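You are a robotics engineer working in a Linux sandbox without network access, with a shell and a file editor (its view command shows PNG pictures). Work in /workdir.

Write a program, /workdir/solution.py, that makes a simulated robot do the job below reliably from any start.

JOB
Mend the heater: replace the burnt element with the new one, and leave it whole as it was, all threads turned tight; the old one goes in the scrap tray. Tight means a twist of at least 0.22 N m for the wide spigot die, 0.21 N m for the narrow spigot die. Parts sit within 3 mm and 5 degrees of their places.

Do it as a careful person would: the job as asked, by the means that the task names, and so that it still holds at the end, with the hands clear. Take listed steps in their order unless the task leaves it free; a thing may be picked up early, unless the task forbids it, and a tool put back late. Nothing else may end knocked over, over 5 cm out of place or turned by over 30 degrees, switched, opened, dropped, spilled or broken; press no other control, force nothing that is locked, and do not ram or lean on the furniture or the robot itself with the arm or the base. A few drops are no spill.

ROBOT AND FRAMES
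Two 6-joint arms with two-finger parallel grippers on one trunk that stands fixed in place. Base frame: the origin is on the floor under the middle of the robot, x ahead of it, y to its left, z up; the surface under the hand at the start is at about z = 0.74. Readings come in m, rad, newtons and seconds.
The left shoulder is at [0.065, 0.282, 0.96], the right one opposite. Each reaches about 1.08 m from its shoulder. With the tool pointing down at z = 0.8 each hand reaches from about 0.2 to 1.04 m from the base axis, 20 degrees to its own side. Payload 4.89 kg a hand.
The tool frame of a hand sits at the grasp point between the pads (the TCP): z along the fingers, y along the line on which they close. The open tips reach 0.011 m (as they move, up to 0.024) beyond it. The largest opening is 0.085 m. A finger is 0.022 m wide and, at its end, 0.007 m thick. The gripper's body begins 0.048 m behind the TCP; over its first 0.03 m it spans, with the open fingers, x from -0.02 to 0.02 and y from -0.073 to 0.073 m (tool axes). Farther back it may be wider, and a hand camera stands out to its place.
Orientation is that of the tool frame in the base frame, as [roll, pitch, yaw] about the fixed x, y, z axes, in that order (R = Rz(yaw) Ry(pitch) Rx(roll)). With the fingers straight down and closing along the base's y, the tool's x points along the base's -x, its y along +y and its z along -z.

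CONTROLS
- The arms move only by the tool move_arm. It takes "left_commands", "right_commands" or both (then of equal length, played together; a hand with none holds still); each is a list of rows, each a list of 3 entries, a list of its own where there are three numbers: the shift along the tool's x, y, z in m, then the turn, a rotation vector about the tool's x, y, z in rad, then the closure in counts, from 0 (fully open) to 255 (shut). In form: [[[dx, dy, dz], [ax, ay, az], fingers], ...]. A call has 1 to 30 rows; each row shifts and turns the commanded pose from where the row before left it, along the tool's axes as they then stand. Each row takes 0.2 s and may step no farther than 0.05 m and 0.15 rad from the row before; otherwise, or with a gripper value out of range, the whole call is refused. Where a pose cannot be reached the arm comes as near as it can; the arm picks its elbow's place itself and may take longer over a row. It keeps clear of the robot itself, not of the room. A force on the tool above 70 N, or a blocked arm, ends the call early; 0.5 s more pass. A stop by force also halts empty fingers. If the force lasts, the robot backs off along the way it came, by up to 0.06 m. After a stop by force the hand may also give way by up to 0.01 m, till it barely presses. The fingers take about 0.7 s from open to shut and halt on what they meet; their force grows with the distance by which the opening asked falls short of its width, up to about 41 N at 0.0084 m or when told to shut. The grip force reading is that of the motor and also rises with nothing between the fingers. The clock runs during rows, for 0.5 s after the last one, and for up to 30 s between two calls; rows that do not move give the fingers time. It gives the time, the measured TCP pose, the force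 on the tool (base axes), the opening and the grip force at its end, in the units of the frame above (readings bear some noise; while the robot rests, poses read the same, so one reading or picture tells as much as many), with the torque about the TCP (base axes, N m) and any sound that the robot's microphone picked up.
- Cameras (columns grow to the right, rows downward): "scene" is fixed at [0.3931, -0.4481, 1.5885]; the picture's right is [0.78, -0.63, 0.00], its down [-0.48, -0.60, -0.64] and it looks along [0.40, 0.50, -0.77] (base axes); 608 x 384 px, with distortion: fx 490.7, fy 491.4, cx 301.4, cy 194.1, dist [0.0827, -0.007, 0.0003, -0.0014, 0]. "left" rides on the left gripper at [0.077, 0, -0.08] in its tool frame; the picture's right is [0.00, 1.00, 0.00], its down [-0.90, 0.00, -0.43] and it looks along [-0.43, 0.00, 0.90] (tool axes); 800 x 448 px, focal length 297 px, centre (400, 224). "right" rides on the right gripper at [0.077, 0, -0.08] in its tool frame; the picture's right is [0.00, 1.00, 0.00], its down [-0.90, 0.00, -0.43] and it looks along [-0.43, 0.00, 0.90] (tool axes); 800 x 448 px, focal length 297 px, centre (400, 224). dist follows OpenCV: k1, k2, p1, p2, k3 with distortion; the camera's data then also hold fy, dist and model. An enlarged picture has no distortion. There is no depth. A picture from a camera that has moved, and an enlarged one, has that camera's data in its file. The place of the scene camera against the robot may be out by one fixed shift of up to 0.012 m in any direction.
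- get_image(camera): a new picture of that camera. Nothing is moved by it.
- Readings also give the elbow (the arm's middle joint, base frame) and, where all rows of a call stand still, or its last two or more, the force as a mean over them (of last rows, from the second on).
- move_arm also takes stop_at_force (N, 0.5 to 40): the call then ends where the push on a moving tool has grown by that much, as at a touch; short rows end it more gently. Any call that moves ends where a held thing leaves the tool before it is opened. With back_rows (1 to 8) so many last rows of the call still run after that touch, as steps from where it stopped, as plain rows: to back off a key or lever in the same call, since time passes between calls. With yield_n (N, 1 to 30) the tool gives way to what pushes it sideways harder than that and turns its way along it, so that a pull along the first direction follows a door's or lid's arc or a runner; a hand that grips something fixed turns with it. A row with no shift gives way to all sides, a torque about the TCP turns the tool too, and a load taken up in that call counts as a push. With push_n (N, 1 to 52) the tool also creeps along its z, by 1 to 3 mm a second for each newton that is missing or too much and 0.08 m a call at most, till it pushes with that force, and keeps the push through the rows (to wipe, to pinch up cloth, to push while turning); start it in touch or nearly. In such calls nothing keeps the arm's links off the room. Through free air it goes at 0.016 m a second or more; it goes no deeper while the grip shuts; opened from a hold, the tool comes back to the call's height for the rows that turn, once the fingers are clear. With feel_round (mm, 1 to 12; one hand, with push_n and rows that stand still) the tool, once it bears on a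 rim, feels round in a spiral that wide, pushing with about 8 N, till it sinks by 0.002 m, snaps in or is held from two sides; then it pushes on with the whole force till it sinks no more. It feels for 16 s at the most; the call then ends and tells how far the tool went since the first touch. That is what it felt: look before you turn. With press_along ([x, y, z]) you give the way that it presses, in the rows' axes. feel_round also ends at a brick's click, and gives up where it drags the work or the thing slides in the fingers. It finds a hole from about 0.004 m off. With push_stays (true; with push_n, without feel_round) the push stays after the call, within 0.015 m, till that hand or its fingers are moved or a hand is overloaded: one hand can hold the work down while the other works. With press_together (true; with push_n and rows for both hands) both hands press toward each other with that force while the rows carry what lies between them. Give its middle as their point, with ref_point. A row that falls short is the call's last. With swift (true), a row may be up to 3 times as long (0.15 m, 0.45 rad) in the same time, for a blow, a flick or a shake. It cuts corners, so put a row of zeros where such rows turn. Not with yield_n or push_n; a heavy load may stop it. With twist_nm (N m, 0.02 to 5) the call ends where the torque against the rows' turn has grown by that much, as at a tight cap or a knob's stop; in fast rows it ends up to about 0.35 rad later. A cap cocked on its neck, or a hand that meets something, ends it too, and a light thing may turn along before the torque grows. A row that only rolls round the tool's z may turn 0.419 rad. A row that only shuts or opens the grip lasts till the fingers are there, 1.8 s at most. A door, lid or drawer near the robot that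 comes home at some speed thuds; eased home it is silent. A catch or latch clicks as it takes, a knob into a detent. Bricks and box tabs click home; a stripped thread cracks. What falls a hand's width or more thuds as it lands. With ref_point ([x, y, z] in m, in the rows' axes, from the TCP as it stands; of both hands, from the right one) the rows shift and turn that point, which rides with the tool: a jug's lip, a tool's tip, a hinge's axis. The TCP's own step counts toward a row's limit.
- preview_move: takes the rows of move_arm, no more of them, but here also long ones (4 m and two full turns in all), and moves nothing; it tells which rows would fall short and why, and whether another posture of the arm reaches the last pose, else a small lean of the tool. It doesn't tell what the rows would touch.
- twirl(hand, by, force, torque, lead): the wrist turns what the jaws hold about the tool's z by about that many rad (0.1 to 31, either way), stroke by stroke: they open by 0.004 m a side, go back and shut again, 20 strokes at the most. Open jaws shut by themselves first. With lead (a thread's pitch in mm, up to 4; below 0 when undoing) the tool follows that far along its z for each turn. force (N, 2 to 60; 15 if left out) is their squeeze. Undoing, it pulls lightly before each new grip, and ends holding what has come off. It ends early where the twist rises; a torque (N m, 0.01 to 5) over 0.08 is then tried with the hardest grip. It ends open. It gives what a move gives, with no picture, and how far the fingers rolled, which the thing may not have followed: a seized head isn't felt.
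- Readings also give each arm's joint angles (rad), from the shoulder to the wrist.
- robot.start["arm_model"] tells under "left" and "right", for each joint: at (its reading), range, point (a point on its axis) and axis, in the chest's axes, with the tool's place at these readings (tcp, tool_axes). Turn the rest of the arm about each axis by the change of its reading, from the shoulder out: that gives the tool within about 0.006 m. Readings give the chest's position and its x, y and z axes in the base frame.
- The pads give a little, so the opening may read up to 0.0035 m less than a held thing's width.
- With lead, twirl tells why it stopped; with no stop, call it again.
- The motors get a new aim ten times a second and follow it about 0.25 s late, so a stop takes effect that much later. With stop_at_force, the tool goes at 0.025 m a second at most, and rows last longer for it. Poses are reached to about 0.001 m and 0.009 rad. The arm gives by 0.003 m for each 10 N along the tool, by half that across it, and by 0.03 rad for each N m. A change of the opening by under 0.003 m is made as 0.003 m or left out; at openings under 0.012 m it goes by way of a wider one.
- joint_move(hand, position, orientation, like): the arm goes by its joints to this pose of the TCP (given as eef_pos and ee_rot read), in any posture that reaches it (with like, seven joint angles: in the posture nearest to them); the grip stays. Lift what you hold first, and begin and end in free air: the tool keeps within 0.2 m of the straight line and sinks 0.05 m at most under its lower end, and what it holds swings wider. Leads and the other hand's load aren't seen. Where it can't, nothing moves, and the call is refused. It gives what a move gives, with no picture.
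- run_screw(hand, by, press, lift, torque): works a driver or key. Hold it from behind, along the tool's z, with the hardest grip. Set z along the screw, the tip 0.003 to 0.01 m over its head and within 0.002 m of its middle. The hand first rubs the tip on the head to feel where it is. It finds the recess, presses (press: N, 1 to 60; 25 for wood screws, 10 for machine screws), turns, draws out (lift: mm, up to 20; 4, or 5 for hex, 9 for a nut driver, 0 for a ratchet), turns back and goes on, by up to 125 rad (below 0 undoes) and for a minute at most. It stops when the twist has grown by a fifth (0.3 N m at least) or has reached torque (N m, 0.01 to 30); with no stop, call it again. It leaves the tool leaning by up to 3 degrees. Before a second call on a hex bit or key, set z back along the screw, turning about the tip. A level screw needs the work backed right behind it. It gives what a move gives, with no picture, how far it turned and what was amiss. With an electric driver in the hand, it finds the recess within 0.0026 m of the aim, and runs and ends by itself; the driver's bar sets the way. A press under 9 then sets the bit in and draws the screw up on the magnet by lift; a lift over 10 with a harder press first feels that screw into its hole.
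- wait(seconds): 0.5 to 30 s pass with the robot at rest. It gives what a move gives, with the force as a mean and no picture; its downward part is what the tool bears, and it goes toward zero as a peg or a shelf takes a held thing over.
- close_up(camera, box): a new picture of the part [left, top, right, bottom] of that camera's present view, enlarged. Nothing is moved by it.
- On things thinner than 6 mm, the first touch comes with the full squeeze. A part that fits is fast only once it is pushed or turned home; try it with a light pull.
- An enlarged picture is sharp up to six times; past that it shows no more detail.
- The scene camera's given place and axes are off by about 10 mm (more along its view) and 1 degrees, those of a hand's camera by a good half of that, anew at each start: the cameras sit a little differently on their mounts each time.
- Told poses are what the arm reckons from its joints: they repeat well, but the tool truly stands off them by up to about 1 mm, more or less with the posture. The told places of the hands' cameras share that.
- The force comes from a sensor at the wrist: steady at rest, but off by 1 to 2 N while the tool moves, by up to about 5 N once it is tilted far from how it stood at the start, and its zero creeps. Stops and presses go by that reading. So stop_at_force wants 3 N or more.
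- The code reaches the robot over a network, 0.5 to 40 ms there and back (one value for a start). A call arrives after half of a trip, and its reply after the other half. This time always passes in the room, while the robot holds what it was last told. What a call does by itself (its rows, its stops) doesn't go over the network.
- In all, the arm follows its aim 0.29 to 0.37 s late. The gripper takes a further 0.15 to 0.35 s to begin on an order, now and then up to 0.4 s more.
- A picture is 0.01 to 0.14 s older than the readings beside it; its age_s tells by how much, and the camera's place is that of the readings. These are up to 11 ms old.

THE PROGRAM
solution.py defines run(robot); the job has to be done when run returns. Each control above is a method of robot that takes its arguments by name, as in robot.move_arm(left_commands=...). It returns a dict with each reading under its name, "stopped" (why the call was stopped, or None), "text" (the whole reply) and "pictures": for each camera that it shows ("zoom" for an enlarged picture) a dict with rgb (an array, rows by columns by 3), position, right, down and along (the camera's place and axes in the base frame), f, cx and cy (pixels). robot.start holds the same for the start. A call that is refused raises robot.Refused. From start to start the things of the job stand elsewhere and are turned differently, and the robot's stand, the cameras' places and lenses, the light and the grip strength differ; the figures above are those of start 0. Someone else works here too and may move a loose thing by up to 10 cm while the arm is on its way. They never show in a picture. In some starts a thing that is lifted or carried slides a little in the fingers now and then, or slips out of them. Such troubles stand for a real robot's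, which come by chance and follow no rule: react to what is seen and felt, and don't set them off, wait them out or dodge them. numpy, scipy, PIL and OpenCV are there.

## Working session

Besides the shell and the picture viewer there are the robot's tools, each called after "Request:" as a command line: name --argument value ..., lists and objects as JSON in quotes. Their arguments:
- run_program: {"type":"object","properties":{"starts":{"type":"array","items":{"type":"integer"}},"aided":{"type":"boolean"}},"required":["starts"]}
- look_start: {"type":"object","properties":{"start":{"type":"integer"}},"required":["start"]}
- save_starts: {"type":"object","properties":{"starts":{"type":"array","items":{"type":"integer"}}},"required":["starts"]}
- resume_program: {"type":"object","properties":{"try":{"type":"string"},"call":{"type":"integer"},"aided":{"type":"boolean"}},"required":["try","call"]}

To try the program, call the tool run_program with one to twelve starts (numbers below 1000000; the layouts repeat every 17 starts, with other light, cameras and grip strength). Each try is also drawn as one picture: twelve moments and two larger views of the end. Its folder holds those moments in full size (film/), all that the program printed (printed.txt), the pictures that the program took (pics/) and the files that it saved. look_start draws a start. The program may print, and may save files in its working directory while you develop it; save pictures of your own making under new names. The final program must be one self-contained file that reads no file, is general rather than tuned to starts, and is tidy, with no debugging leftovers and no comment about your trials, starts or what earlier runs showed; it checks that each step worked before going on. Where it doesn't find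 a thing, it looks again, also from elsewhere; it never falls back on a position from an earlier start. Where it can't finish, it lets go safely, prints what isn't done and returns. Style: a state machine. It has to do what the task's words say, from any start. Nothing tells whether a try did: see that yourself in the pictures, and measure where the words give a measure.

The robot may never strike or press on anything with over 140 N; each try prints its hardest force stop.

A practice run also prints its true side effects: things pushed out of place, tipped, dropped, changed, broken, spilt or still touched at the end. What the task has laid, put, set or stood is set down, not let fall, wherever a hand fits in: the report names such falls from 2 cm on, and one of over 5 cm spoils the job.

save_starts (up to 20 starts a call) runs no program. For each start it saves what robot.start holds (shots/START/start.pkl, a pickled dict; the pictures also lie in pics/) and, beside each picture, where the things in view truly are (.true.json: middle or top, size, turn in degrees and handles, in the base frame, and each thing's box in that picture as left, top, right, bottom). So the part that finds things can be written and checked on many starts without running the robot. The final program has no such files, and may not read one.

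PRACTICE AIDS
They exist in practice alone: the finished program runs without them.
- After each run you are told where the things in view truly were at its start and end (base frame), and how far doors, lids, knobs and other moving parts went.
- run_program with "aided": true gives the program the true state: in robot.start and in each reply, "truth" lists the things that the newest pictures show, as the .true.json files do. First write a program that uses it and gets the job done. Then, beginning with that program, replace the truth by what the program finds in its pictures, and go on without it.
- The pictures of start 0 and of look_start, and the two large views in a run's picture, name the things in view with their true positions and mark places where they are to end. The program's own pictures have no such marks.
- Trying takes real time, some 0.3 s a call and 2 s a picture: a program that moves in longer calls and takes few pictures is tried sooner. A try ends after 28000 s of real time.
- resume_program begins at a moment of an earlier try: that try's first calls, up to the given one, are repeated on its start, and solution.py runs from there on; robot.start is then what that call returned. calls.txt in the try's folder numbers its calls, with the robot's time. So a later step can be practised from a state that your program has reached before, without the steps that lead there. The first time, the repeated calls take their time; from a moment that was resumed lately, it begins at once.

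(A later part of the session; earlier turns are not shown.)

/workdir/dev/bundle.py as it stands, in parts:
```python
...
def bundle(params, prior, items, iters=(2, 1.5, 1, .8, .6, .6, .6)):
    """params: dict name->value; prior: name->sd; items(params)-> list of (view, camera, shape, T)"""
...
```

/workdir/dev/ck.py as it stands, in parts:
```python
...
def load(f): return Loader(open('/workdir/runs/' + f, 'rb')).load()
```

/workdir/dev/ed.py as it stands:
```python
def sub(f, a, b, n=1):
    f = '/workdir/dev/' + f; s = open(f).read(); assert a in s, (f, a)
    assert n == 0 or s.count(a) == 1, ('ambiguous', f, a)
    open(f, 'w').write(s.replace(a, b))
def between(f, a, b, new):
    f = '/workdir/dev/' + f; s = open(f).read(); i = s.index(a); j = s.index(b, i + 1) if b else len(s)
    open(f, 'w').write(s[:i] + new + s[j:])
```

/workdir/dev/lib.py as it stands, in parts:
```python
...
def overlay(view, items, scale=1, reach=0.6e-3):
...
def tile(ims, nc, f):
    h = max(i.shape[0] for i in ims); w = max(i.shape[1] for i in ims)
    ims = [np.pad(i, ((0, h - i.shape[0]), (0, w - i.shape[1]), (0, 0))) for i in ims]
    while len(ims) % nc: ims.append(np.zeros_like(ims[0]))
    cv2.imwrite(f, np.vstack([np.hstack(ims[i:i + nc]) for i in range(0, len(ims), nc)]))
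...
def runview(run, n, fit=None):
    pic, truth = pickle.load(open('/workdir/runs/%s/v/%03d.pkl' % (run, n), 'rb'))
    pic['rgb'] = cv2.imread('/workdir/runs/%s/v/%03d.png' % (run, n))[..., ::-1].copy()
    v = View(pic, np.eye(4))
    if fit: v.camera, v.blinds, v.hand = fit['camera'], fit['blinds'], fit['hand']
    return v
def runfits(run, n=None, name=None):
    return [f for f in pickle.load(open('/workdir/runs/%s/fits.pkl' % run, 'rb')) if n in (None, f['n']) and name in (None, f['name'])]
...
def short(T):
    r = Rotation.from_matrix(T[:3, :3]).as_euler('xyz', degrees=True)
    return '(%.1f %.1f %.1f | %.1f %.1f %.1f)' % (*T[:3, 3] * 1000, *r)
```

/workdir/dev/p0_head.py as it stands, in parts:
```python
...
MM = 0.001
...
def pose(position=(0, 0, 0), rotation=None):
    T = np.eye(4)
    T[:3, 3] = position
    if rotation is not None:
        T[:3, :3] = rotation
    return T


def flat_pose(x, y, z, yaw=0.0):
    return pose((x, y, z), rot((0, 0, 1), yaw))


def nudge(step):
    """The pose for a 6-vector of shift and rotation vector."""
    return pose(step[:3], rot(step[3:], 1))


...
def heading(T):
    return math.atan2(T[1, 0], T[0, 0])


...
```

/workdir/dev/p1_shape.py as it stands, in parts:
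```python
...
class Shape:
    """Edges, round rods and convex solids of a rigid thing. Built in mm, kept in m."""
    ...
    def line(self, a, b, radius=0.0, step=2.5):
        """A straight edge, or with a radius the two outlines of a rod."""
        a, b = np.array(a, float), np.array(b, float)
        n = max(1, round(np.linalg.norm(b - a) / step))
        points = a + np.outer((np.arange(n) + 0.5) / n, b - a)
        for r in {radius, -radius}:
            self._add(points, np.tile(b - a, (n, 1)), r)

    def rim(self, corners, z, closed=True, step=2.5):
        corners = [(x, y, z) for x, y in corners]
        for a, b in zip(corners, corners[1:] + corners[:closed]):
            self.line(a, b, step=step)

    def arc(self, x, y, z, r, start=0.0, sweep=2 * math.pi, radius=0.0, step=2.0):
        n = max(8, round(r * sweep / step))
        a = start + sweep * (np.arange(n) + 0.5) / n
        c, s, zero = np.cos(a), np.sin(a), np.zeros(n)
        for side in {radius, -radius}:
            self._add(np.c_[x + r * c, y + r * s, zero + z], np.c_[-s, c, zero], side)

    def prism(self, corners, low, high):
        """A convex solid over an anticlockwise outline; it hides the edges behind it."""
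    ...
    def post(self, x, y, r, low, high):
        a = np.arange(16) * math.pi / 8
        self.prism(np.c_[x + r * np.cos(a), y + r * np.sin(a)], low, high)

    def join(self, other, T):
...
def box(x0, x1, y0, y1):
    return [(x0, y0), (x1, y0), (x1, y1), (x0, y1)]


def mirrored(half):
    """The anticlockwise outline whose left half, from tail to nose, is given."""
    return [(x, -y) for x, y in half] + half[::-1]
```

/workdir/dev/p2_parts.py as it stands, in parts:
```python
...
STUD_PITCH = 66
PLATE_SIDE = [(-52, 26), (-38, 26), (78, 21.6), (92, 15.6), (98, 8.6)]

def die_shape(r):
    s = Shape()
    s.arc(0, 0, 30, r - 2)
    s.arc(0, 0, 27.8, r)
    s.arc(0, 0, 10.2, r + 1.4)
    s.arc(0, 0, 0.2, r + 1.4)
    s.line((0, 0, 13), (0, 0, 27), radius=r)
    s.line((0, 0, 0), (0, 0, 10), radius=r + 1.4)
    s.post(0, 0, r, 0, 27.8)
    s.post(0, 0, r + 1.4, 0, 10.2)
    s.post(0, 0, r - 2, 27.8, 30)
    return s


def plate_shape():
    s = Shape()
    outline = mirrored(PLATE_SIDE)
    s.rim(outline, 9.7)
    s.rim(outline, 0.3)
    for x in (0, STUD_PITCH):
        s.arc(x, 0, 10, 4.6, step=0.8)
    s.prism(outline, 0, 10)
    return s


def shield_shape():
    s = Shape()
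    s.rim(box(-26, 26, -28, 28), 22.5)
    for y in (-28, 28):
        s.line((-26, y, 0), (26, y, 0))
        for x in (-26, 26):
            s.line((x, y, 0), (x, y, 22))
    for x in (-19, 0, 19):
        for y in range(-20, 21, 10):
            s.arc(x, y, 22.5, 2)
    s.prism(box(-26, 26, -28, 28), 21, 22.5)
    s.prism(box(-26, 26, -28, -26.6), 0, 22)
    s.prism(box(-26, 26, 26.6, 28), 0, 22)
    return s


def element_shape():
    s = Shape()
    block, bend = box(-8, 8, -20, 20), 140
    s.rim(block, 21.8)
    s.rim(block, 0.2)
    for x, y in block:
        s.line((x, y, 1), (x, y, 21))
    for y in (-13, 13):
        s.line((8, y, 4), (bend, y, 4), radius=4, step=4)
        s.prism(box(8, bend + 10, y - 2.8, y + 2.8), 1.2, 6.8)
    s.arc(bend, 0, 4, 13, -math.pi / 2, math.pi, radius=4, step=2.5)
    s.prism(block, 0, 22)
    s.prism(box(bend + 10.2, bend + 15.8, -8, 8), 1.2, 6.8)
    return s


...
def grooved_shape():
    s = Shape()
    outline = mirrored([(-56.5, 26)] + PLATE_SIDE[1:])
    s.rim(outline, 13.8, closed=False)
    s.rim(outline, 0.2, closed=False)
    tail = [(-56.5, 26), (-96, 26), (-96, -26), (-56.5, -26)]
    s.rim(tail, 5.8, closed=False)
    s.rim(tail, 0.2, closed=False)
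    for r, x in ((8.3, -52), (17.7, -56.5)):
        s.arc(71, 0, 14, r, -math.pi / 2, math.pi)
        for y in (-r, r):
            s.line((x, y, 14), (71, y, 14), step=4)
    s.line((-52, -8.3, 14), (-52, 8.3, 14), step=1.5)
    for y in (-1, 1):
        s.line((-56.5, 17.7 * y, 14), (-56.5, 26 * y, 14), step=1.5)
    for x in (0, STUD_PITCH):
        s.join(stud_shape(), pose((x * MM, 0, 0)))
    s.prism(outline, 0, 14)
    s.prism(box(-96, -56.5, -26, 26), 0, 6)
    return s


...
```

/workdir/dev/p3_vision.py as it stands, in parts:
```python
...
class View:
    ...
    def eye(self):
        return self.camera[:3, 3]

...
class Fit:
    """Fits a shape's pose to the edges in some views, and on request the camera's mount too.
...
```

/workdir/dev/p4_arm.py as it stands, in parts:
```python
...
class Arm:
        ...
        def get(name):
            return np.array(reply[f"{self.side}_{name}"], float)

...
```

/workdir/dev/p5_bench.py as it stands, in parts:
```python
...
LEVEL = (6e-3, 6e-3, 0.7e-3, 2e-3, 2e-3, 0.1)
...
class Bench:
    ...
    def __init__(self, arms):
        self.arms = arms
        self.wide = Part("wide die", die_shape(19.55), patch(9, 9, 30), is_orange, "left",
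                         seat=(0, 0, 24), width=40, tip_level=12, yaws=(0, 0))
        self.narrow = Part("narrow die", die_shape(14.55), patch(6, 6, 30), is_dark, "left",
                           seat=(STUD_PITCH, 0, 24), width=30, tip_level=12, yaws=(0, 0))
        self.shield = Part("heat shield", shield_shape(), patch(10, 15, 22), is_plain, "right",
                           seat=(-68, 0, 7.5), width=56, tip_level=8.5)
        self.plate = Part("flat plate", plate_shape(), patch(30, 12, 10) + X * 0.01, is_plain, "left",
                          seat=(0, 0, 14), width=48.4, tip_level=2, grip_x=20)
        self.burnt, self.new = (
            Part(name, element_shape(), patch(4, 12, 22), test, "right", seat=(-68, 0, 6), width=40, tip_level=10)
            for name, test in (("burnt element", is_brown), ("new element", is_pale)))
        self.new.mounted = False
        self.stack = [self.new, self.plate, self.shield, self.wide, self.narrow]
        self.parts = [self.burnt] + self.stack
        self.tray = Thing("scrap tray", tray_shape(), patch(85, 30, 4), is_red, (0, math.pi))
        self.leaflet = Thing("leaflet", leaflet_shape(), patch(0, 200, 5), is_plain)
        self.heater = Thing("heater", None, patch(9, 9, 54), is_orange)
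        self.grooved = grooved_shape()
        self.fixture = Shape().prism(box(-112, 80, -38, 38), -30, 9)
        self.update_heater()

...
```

View /tmp/a.png

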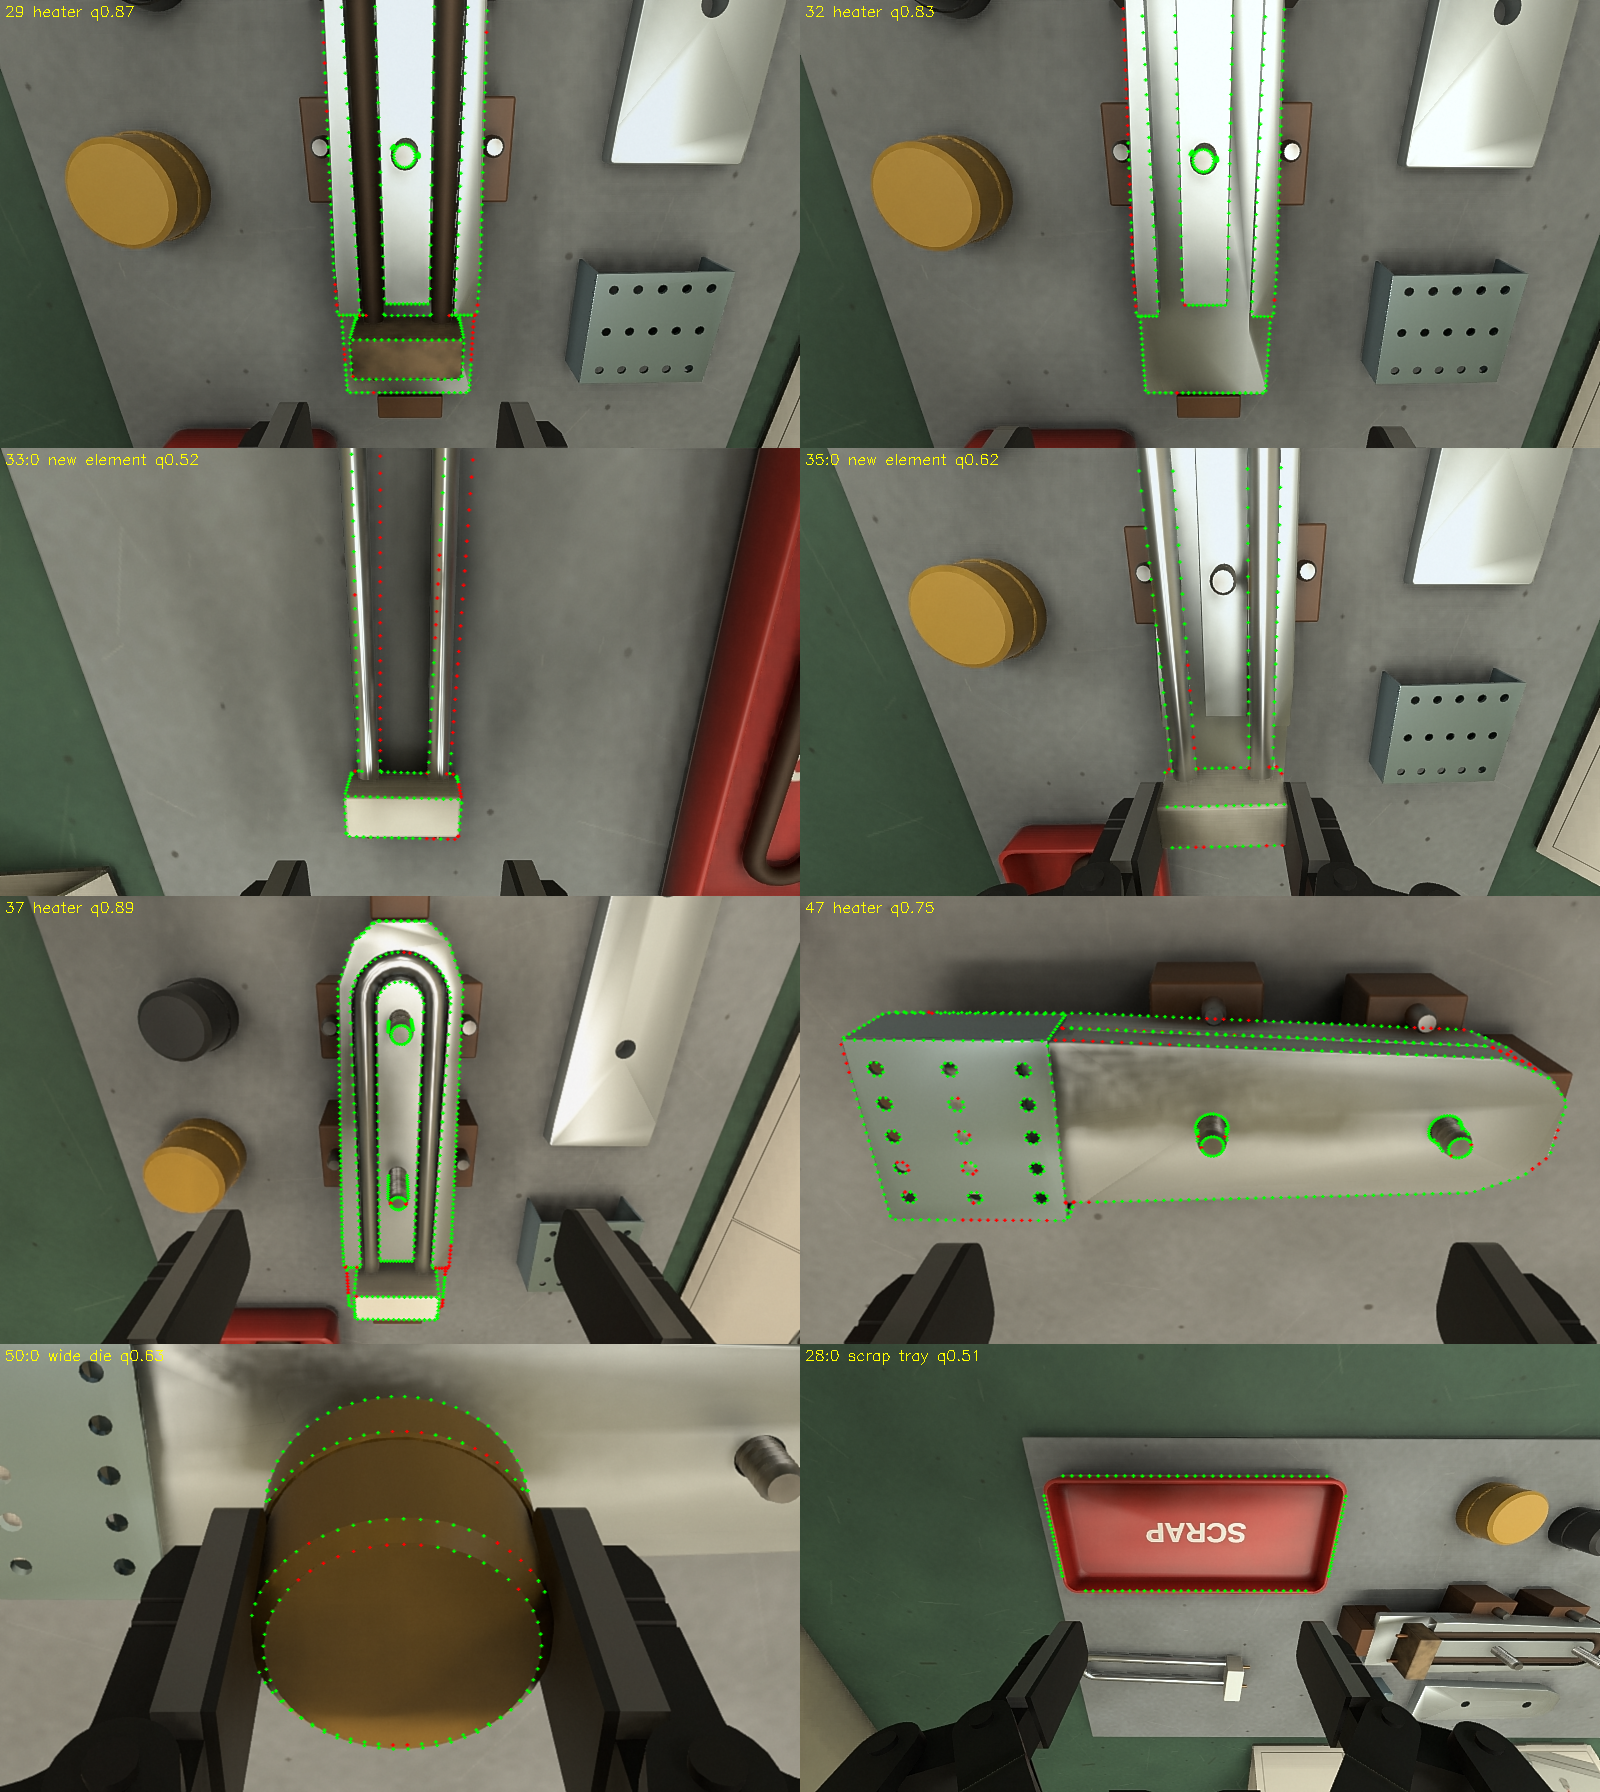

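```bash
cd /workdir/dev; cat > b4.py <<'EOF'
from bundle import *
def side(p): return [(p['t0'], p['w0']), (-38, p['w0']), (78, p['w1']), (p['x2'], p['w2']), (p['x3'], p['w3'])]
def die(r, p):
    s = Shape(); r = r + p['rb']
    s.arc(0, 0, 30 + p['dtop'], r + p['rtop']); s.arc(0, 0, p['zch'], r); s.arc(0, 0, p['zc'], r + p['rc']); s.arc(0, 0, p['z0'], r + p['rc'])
    s.line((0, 0, 13), (0, 0, 27), radius=r); s.line((0, 0, 0), (0, 0, 10), radius=r + p['rc'])
    s.post(0, 0, r, 0, 27.5); s.post(0, 0, r + 1.3, 0, 10); s.post(0, 0, r - 2, 27.5, 29.8); return s
def plate(p):
    s = Shape(); o = mirrored(side(p)); s.rim(o, p['ptop']); s.rim(o, 0.3)
    for x in (0, 66): s.arc(x, 0, p['ptop'], p['hole'], step=0.8)
    s.prism(o, 0, p['ptop']); return s
def shield(p):
    s = Shape(); L, W, H = p['sl'], p['sw'], p['sh']
    s.rim(box(-L, L, -W, W), H)
    for y in (-W, W):
        s.line((-L, y, p['s0']), (L, y, p['s0']))
        for x in (-L, L): s.line((x, y, 0), (x, y, 22))
    for x in (-p['sx'], 0, p['sx']):
        for y in range(-2, 3): s.arc(x, y * p['sy'], H, p['sr'])
    s.prism(box(-L, L, -W, W), 21, H); s.prism(box(-L, L, -W, -26.6), 0, 22); s.prism(box(-L, L, 26.6, W), 0, 22); return s
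def element(p):
    s = Shape(); b, bend = box(-p['bl'], p['bl'], -p['bw'], p['bw']), p['bend']
    s.rim(b, p['bh']); s.rim(b, p['b0'])
    for x, y in b: s.line((x, y, 1), (x, y, 21))
    for y in (-p['ry'], p['ry']):
        s.line((8, y, p['rz']), (bend, y, p['rz']), radius=p['rr'], step=4); s.prism(box(8, bend + 10, y - 2.8, y + 2.8), 1.2, 6.8)
    s.arc(bend, 0, p['rz'], p['ry'], -math.pi / 2, math.pi, radius=p['rr'], step=2.5); s.prism(b, 0, p['bh']); return s
def stud(p):
    s = Shape(); s.arc(0, 0, p['uz'], p['ur'], step=0.8); s.line((0, 0, 15), (0, 0, 32), radius=p['uR'], step=1.5); s.post(0, 0, 3.6, 14, 33); return s
def grooved(p):
    s = Shape(); o = mirrored([(p['g0'], p['w0'])] + side(p)[1:]); s.rim(o, p['gz'], closed=False); s.rim(o, 0.2, closed=False)
    tail = [(p['g0'], p['tw']), (p['tx'], p['tw']), (p['tx'], -p['tw']), (p['g0'], -p['tw'])]
    s.rim(tail, p['tz'], closed=False); s.rim(tail, 0.2, closed=False)
    for r, x in ((p['gi'], p['g1']), (p['go'], p['g0'])):
        s.arc(p['gx'], 0, p['gz'], r, -math.pi / 2, math.pi)
        for y in (-r, r): s.line((x, y, p['gz']), (p['gx'], y, p['gz']), step=4)
    s.line((p['g1'], -8.3, 14), (p['g1'], 8.3, 14), step=1.5)
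    for y in (-1, 1): s.line((p['g0'], 17.7 * y, 14), (p['g0'], 26 * y, 14), step=1.5)
    for x in (0, 66): s.join(stud(p), pose((x * MM, 0, 0)))
    s.prism(o, 0, p['gz']); s.prism(box(-96, -56.5, -26, 26), 0, 6); return s
P = dict(t0=-52, w0=26, w1=21.6, x2=92, w2=15.6, x3=98, w3=8.6, rb=-.45, dtop=0, rtop=-2, zch=27.8, zc=10.2, rc=1.4, z0=.2, ptop=9.7, hole=4.6, sl=26, sw=28, sh=22.5, s0=0.1, sx=19, sy=10, sr=2,
         bl=8, bw=20, bh=21.8, b0=.2, bend=140, ry=13, rz=4, rr=4, uz=34, ur=3, uR=4, g0=-56.5, g1=-52, gz=13.9, tw=26, tx=-96, tz=5.8, gi=8.3, go=17.7, gx=71, shx=-68, shz=7.5, elx=-68, elz=6)
P = {k: v + 0.013 for k, v in P.items()}
S = {k: 0.7 for k in P}
RIGHT = {6, 7, 8, 9, 22, 23, 24, 29, 30, 31, 32, 42, 43, 44, 45, 46}
state = lambda n: 'epsWN' if n <= 16 else 'epsW' if n == 19 else 'eps' if n in (22, 47) else 'ep' if n in (25, 42) else 'e' if n in (29, 37) else ''
F = []
for run, ns in (('010_start1', (6, 7, 8, 9, 10, 11, 12, 13, 16, 18, 19, 21)), ('011_start1', (22, 24, 25, 27, 29, 31, 32, 37, 38, 39, 42, 43, 44, 47, 48, 49))):
    for n in ns:
        f = runfits(run, n)[0]; v = runview(run, n, f); F.append((n, v, f))
M = dict(r=[4.07, -1.17, -1.25, -12.94, .26, -2.2], l=[-2.5, -4.79, 9.36, -.66, .35, -.8])
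for k in M:
    for i in range(6): P['%sm%d' % (k, i)] = M[k][i]; S['%sm%d' % (k, i)] = 9
key = lambda n: 6 if n < 10 else 10 if n <= 16 else {43: 24, 38: 27, 48: 21}.get(n, n)
for n, v, f in F:
    k = key(n); T = f['pose']
    if k == 6: T = flat_pose(.6839, .0403, 0, math.pi / 2 + .002)
    if k == 10: T = flat_pose(.6832, .0406, 0, math.pi / 2 + .001)
    for a, val, sd in (('x', T[0, 3] * 1000, 2), ('y', T[1, 3] * 1000, 2), ('a', heading(T) * 1000, 20)):
        if '%s_%d' % (a, k) not in P: P['%s_%d' % (a, k)] = val; S['%s_%d' % (a, k)] = sd
shape_keys = [k for k in P if '_' not in k and k[1:2] != 'm']
@functools.lru_cache(maxsize=4)
def shapes(vals):
    p = dict(zip(shape_keys, vals)); D = {'wide die': die(20, p), 'narrow die': die(15, p), 'flat plate': plate(p), 'heat shield': shield(p), 'burnt element': element(p)}
    G = grooved(p); seats = dict(e=('burnt element', (p['elx'], 0, p['elz'])), p=('flat plate', (0, 0, 14)), s=('heat shield', (p['shx'], 0, p['shz'])), W=('wide die', (0, 0, 24)), N=('narrow die', (66, 0, 24)))
    for st in ('epsWN', 'epsW', 'eps', 'ep', 'e', ''):
        D[st] = Shape().join(G, np.eye(4))
        for c in st: D[st].join(D[seats[c][0]], pose(np.array(seats[c][1]) * MM))
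    return D
def items(p):
    D = shapes(tuple(p[k] for k in shape_keys)); out = []
    for n, v, f in F:
        a = 'r' if n in RIGHT else 'l'; k = key(n)
        z = (.7794 if a == 'r' else .7787) - (0 if f['name'] == 'heater' else .026 if n == 31 else .03)
        out.append((v, v.told @ nudge(np.array([p['%sm%d' % (a, i)] for i in range(6)]) * MM), D[state(n)] if f['name'] == 'heater' else D[f['name']], flat_pose(p['x_%d' % k] * MM, p['y_%d' % k] * MM, z, p['a_%d' % k] * MM)))
    return out
p = bundle(P, S, items, (2, 1.2, .8, .6, .6))
print([n for n, v, f in F])
pickle.dump(p, open('/tmp/b4.pkl', 'wb'))
EOF
time python3 b4.py
```

```text
t0=-51.48(0.08)  w0=25.55(0.02)  w1=21.27(0.02)  x2=91.96(0.16)  w2=15.62(0.10)  x3=97.58(0.05)  w3=8.85(0.12)  rb=-0.46(0.01)  dtop=0.75(0.08)  rtop=-1.98(0.02)  zch=28.36(0.08)  zc=10.92(0.10)  rc=1.33(0.01)  z0=1.12(0.09)  ptop=10.43(0.07)  hole=4.48(0.02)  sl=25.85(0.02)  sw=27.78(0.02)  sh=22.95(0.11)  s0=0.14(0.16)  sx=18.94(0.02)  sy=9.98(0.01)  sr=1.91(0.01)  bl=7.90(0.04)  bw=19.72(0.05)  bh=21.46(0.34)  b0=0.50(0.38)  bend=140.01(0.70)  ry=12.96(0.07)  rz=4.03(0.69)  rr=3.94(0.04)  uz=34.43(0.09)  ur=2.97(0.03)  uR=3.94(0.03)  g0=-56.29(0.11)  g1=-51.81(0.09)  gz=13.99(0.12)  tw=25.90(0.04)  tx=-95.91(0.05)  tz=6.20(0.14)  gi=8.12(0.04)  go=17.38(0.03)  gx=71.39(0.11)  shx=-67.77(0.03)  shz=7.26(0.09)  elx=-67.97(0.07)  elz=6.31(0.34)  rm0=3.78(0.09)  rm1=-0.60(0.10)  rm2=-1.81(0.08)  rm3=-12.04(0.45)  rm4=1.59(0.45)  rm5=-2.13(0.28)  lm0=-2.64(0.07)  lm1=-4.34(0.10)  lm2=8.68(0.07)  lm3=-0.72(0.48)  lm4=1.10(0.37)  lm5=-1.03(0.22)  x_6=683.85(0.02)  y_6=40.26(0.02)  a_6=1573.01(0.40)  x_10=683.20(0.01)  y_10=40.52(0.02)  a_10=1572.46(0.33)  x_18=592.64(0.05)  y_18=100.56(0.04)  a_18=-4.17(20.00)  x_19=683.21(0.03)  y_19=40.39(0.03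)  a_19=1584.05(0.49)  x_21=578.77(0.04)  y_21=24.91(0.03)  a_21=-3.20(20.00)  x_22=683.37(0.04)  y_22=40.44(0.05)  a_22=1572.88(0.60)  x_24=788.75(0.03)  y_24=-32.49(0.06)  a_24=1590.06(1.09)  x_25=682.83(0.04)  y_25=40.69(0.06)  a_25=1568.14(0.74)  x_27=787.98(0.04)  y_27=85.24(0.05)  a_27=1564.47(0.69)  x_29=683.16(0.04)  y_29=40.93(0.07)  a_29=1569.36(0.85)  x_31=599.69(0.06)  y_31=-275.09(0.19)  a_31=1572.33(1.03)  x_32=683.15(0.04)  y_32=40.32(0.08)  a_32=1563.81(0.97)  x_37=682.57(0.03)  y_37=40.89(0.06)  a_37=1564.70(0.65)  x_39=787.70(0.06)  y_39=85.24(0.08)  a_39=1564.97(1.01)  x_42=683.58(0.04)  y_42=40.50(0.07)  a_42=1565.13(0.72)  x_44=788.97(0.05)  y_44=-32.50(0.09)  a_44=1591.54(1.68)  x_47=682.58(0.03)  y_47=40.85(0.04)  a_47=1564.04(0.50)  x_49=578.23(0.06)  y_49=25.10(0.06)  a_49=-3.20(20.00)
support [0.89, 0.77, 0.73, 0.83, 0.87, 0.74, 0.69, 0.8, 0.7, 0.69, 0.72, 0.66, 0.78, 0.96, 0.83, 0.9, 0.88, 0.91, 0.89, 0.88, 0.9, 0.79, 0.77, 0.97, 0.86, 0.79, 0.7, 0.66]
[6, 7, 8, 9, 10, 11, 12, 13, 16, 18, 19, 21, 22, 24, 25, 27, 29, 31, 32, 37, 38, 39, 42, 43, 44, 47, 48, 49]
real	0m24.981s
user	0m25.417s
sys	0m0.258s
```

```bash
cd /workdir/dev; nproc; python3 - <<'EOF'
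from ed import *
sub('p2_parts.py', 'PLATE_SIDE = [(-52, 26), (-38, 26), (78, 21.6), (92, 15.6), (98, 8.6)]', 'PLATE_SIDE = [(-51.6, 26), (78, 21.3), (92, 15.6), (97.6, 8.8)]')
sub('p2_parts.py', '''    s.arc(0, 0, 27.8, r)
    s.arc(0, 0, 10.2, r + 1.4)
    s.arc(0, 0, 0.2, r + 1.4)
    s.line((0, 0, 13), (0, 0, 27), radius=r)
    s.line((0, 0, 0), (0, 0, 10), radius=r + 1.4)
    s.post(0, 0, r, 0, 27.8)
    s.post(0, 0, r + 1.4, 0, 10.2)
    s.post(0, 0, r - 2, 27.8, 30)
''', '''    s.arc(0, 0, 27.7, r)
    s.arc(0, 0, 10.2, r + 1.35)
    s.arc(0, 0, 0.4, r + 1.35)
    s.line((0, 0, 13), (0, 0, 27), radius=r)
    s.line((0, 0, 0), (0, 0, 10), radius=r + 1.35)
    s.post(0, 0, r, 0, 27.7)
    s.post(0, 0, r + 1.35, 0, 10.2)
    s.post(0, 0, r - 2, 27.7, 30)
''')
sub('p2_parts.py', 's.rim(outline, 9.7)', 's.rim(outline, 9.9)')
sub('p2_parts.py', 's.arc(x, 0, 10, 4.6, step=0.8)', 's.arc(x, 0, 10, 4.5, step=0.8)')
between('p2_parts.py', 'def shield_shape', 'def element_shape', '''def shield_shape():
    s = Shape()
    length, width, height = 25.85, 27.8, 22.5
    s.rim(box(-length, length, -width, width), height)
    for y in (-width, width):
        s.line((-length, y, 0), (length, y, 0))
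        for x in (-length, length):
            s.line((x, y, 0), (x, y, 22))
    for x in (-19, 0, 19):
        for y in range(-20, 21, 10):
            s.arc(x, y, height, 1.9)
    s.prism(box(-length, length, -width, width), 21, height)
    s.prism(box(-length, length, -width, -26.6), 0, 22)
    s.prism(box(-length, length, 26.6, width), 0, 22)
    return s


''')
sub('p2_parts.py', 'box(-8, 8, -20, 20), 140', 'box(-7.9, 7.9, -19.8, 19.8), 140')
sub('p2_parts.py', '-56.5', '-56.3', 0); sub('p2_parts.py', '(8.3, -52), (17.7, -56.3)', '(8.1, -51.8), (17.4, -56.3)')
sub('p2_parts.py', 's.arc(71, 0, 14', 's.arc(71.4, 0, 14'); sub('p2_parts.py', '(71, y, 14)', '(71.4, y, 14)')
sub('p2_parts.py', 's.line((-52, -8.3, 14), (-52, 8.3, 14)', 's.line((-51.8, -8.1, 14), (-51.8, 8.1, 14)'); sub('p2_parts.py', '17.7 * y', '17.4 * y')
sub('p5_bench.py', 'seat=(-68, 0, 7.5)', 'seat=(-67.8, 0, 7.2)')
EOF
cat > b5.py <<'EOF'
from lib import *
p = pickle.load(open('/tmp/b4.pkl', 'rb')); M = nudge(np.array([p['rm%d' % i] for i in range(6)]) * MM)
E = element_shape(); ims = []
for run, n in (('010_start1', 15), ('011_start1', 33), ('011_start1', 34), ('011_start1', 35), ('011_start1', 36)):
    f = runfits(run, n)[0]; v = runview(run, n, f); v.camera = v.told @ M; out = []
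    for reach in (5, 2.5, 1.2):
        for dy, da in itertools.product((-1.5, 0, 1.5), (-.03, -.015, 0, .015, .03)):
            g = Fit(E, f['guess'] @ nudge([0, dy * MM, 0, 0, 0, da]), [v], LEVEL, reach * MM); out.append((round(g.quality, 2), reach, short(g.pose), g))
    out.sort(key=lambda o: -o[0]); seen = set()
    print(n)
    for o in out:
        k = (round(heading(o[3].pose) * 200), round(o[3].pose[0, 3] * 1500))
        if k not in seen and len(seen) < 5: seen.add(k); print('  ', o[:3], sum(1 for q in out if (round(heading(q[3].pose) * 200), round(q[3].pose[0, 3] * 1500)) == k))
    if n > 15: ims.append(overlay(v, [(E, out[0][3].pose)], 2)[:, 500:1100])
tile(ims, 4, '/tmp/a.png')
EOF
python3 b5.py
```

```text
2
15
   (np.float64(0.66), 5, '(751.4 -165.4 748.8 | 0.0 -0.0 -93.0)') 8
   (np.float64(0.58), 5, '(749.9 -165.3 748.7 | 0.0 0.0 -94.7)') 2
   (np.float64(0.58), 1.2, '(750.9 -165.4 748.7 | -0.0 0.0 -95.1)') 1
   (np.float64(0.52), 2.5, '(752.3 -165.4 748.7 | 0.0 0.0 -94.5)') 2
   (np.float64(0.52), 1.2, '(752.3 -165.4 748.7 | 0.0 0.0 -94.5)') 1
33
   (np.float64(0.61), 5, '(751.1 -165.2 749.2 | -0.0 -0.0 -93.2)') 14
   (np.float64(0.58), 2.5, '(751.1 -165.1 749.2 | 0.0 -0.0 -93.6)') 2
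   (np.float64(0.56), 1.2, '(750.5 -165.2 749.3 | -0.0 -0.0 -92.8)') 1
   (np.float64(0.53), 5, '(751.1 -165.0 749.3 | 0.0 -0.0 -95.1)') 5
   (np.float64(0.53), 2.5, '(751.1 -165.0 749.3 | 0.0 -0.0 -95.5)') 2
34
   (np.float64(0.66), 5, '(751.2 -165.4 749.3 | 0.0 0.0 -93.5)') 17
   (np.float64(0.6), 1.2, '(751.5 -165.5 749.3 | 0.0 0.0 -94.4)') 2
   (np.float64(0.51), 1.2, '(751.8 -165.4 749.4 | 0.0 -0.0 -95.9)') 2
   (np.float64(0.49), 2.5, '(751.7 -165.4 749.4 | 0.0 -0.0 -95.8)') 6
   (np.float64(0.47), 5, '(752.0 -165.4 749.4 | 0.0 0.0 -96.7)') 2
35
   (np.float64(0.64), 5, '(682.2 -27.8 818.5 | 0.1 0.5 91.0)') 27
   (np.float64(0.64), 2.5, '(682.2 -27.8 818.5 | 0.1 0.5 91.5)') 1
   (np.float64(0.61), 1.2, '(681.9 -27.7 818.6 | 0.1 0.5 90.8)') 1
   (np.float64(0.59), 1.2, '(685.7 -27.7 818.6 | 0.1 0.5 89.8)') 1
   (np.float64(0.58), 5, '(686.6 -27.6 818.8 | 0.1 0.5 90.5)') 3
36
   (np.float64(0.84), 5, '(683.2 -27.1 785.4 | 0.0 -0.0 89.5)') 21
   (np.float64(0.83), 5, '(683.3 -27.1 785.3 | -0.0 -0.0 90.5)') 7
   (np.float64(0.83), 1.2, '(683.2 -27.1 785.4 | 0.0 -0.0 89.7)') 1
   (np.float64(0.68), 2.5, '(681.7 -27.1 785.4 | 0.0 -0.0 89.5)') 5
   (np.float64(0.66), 1.2, '(681.3 -27.1 785.4 | 0.0 -0.0 88.4)') 1
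```

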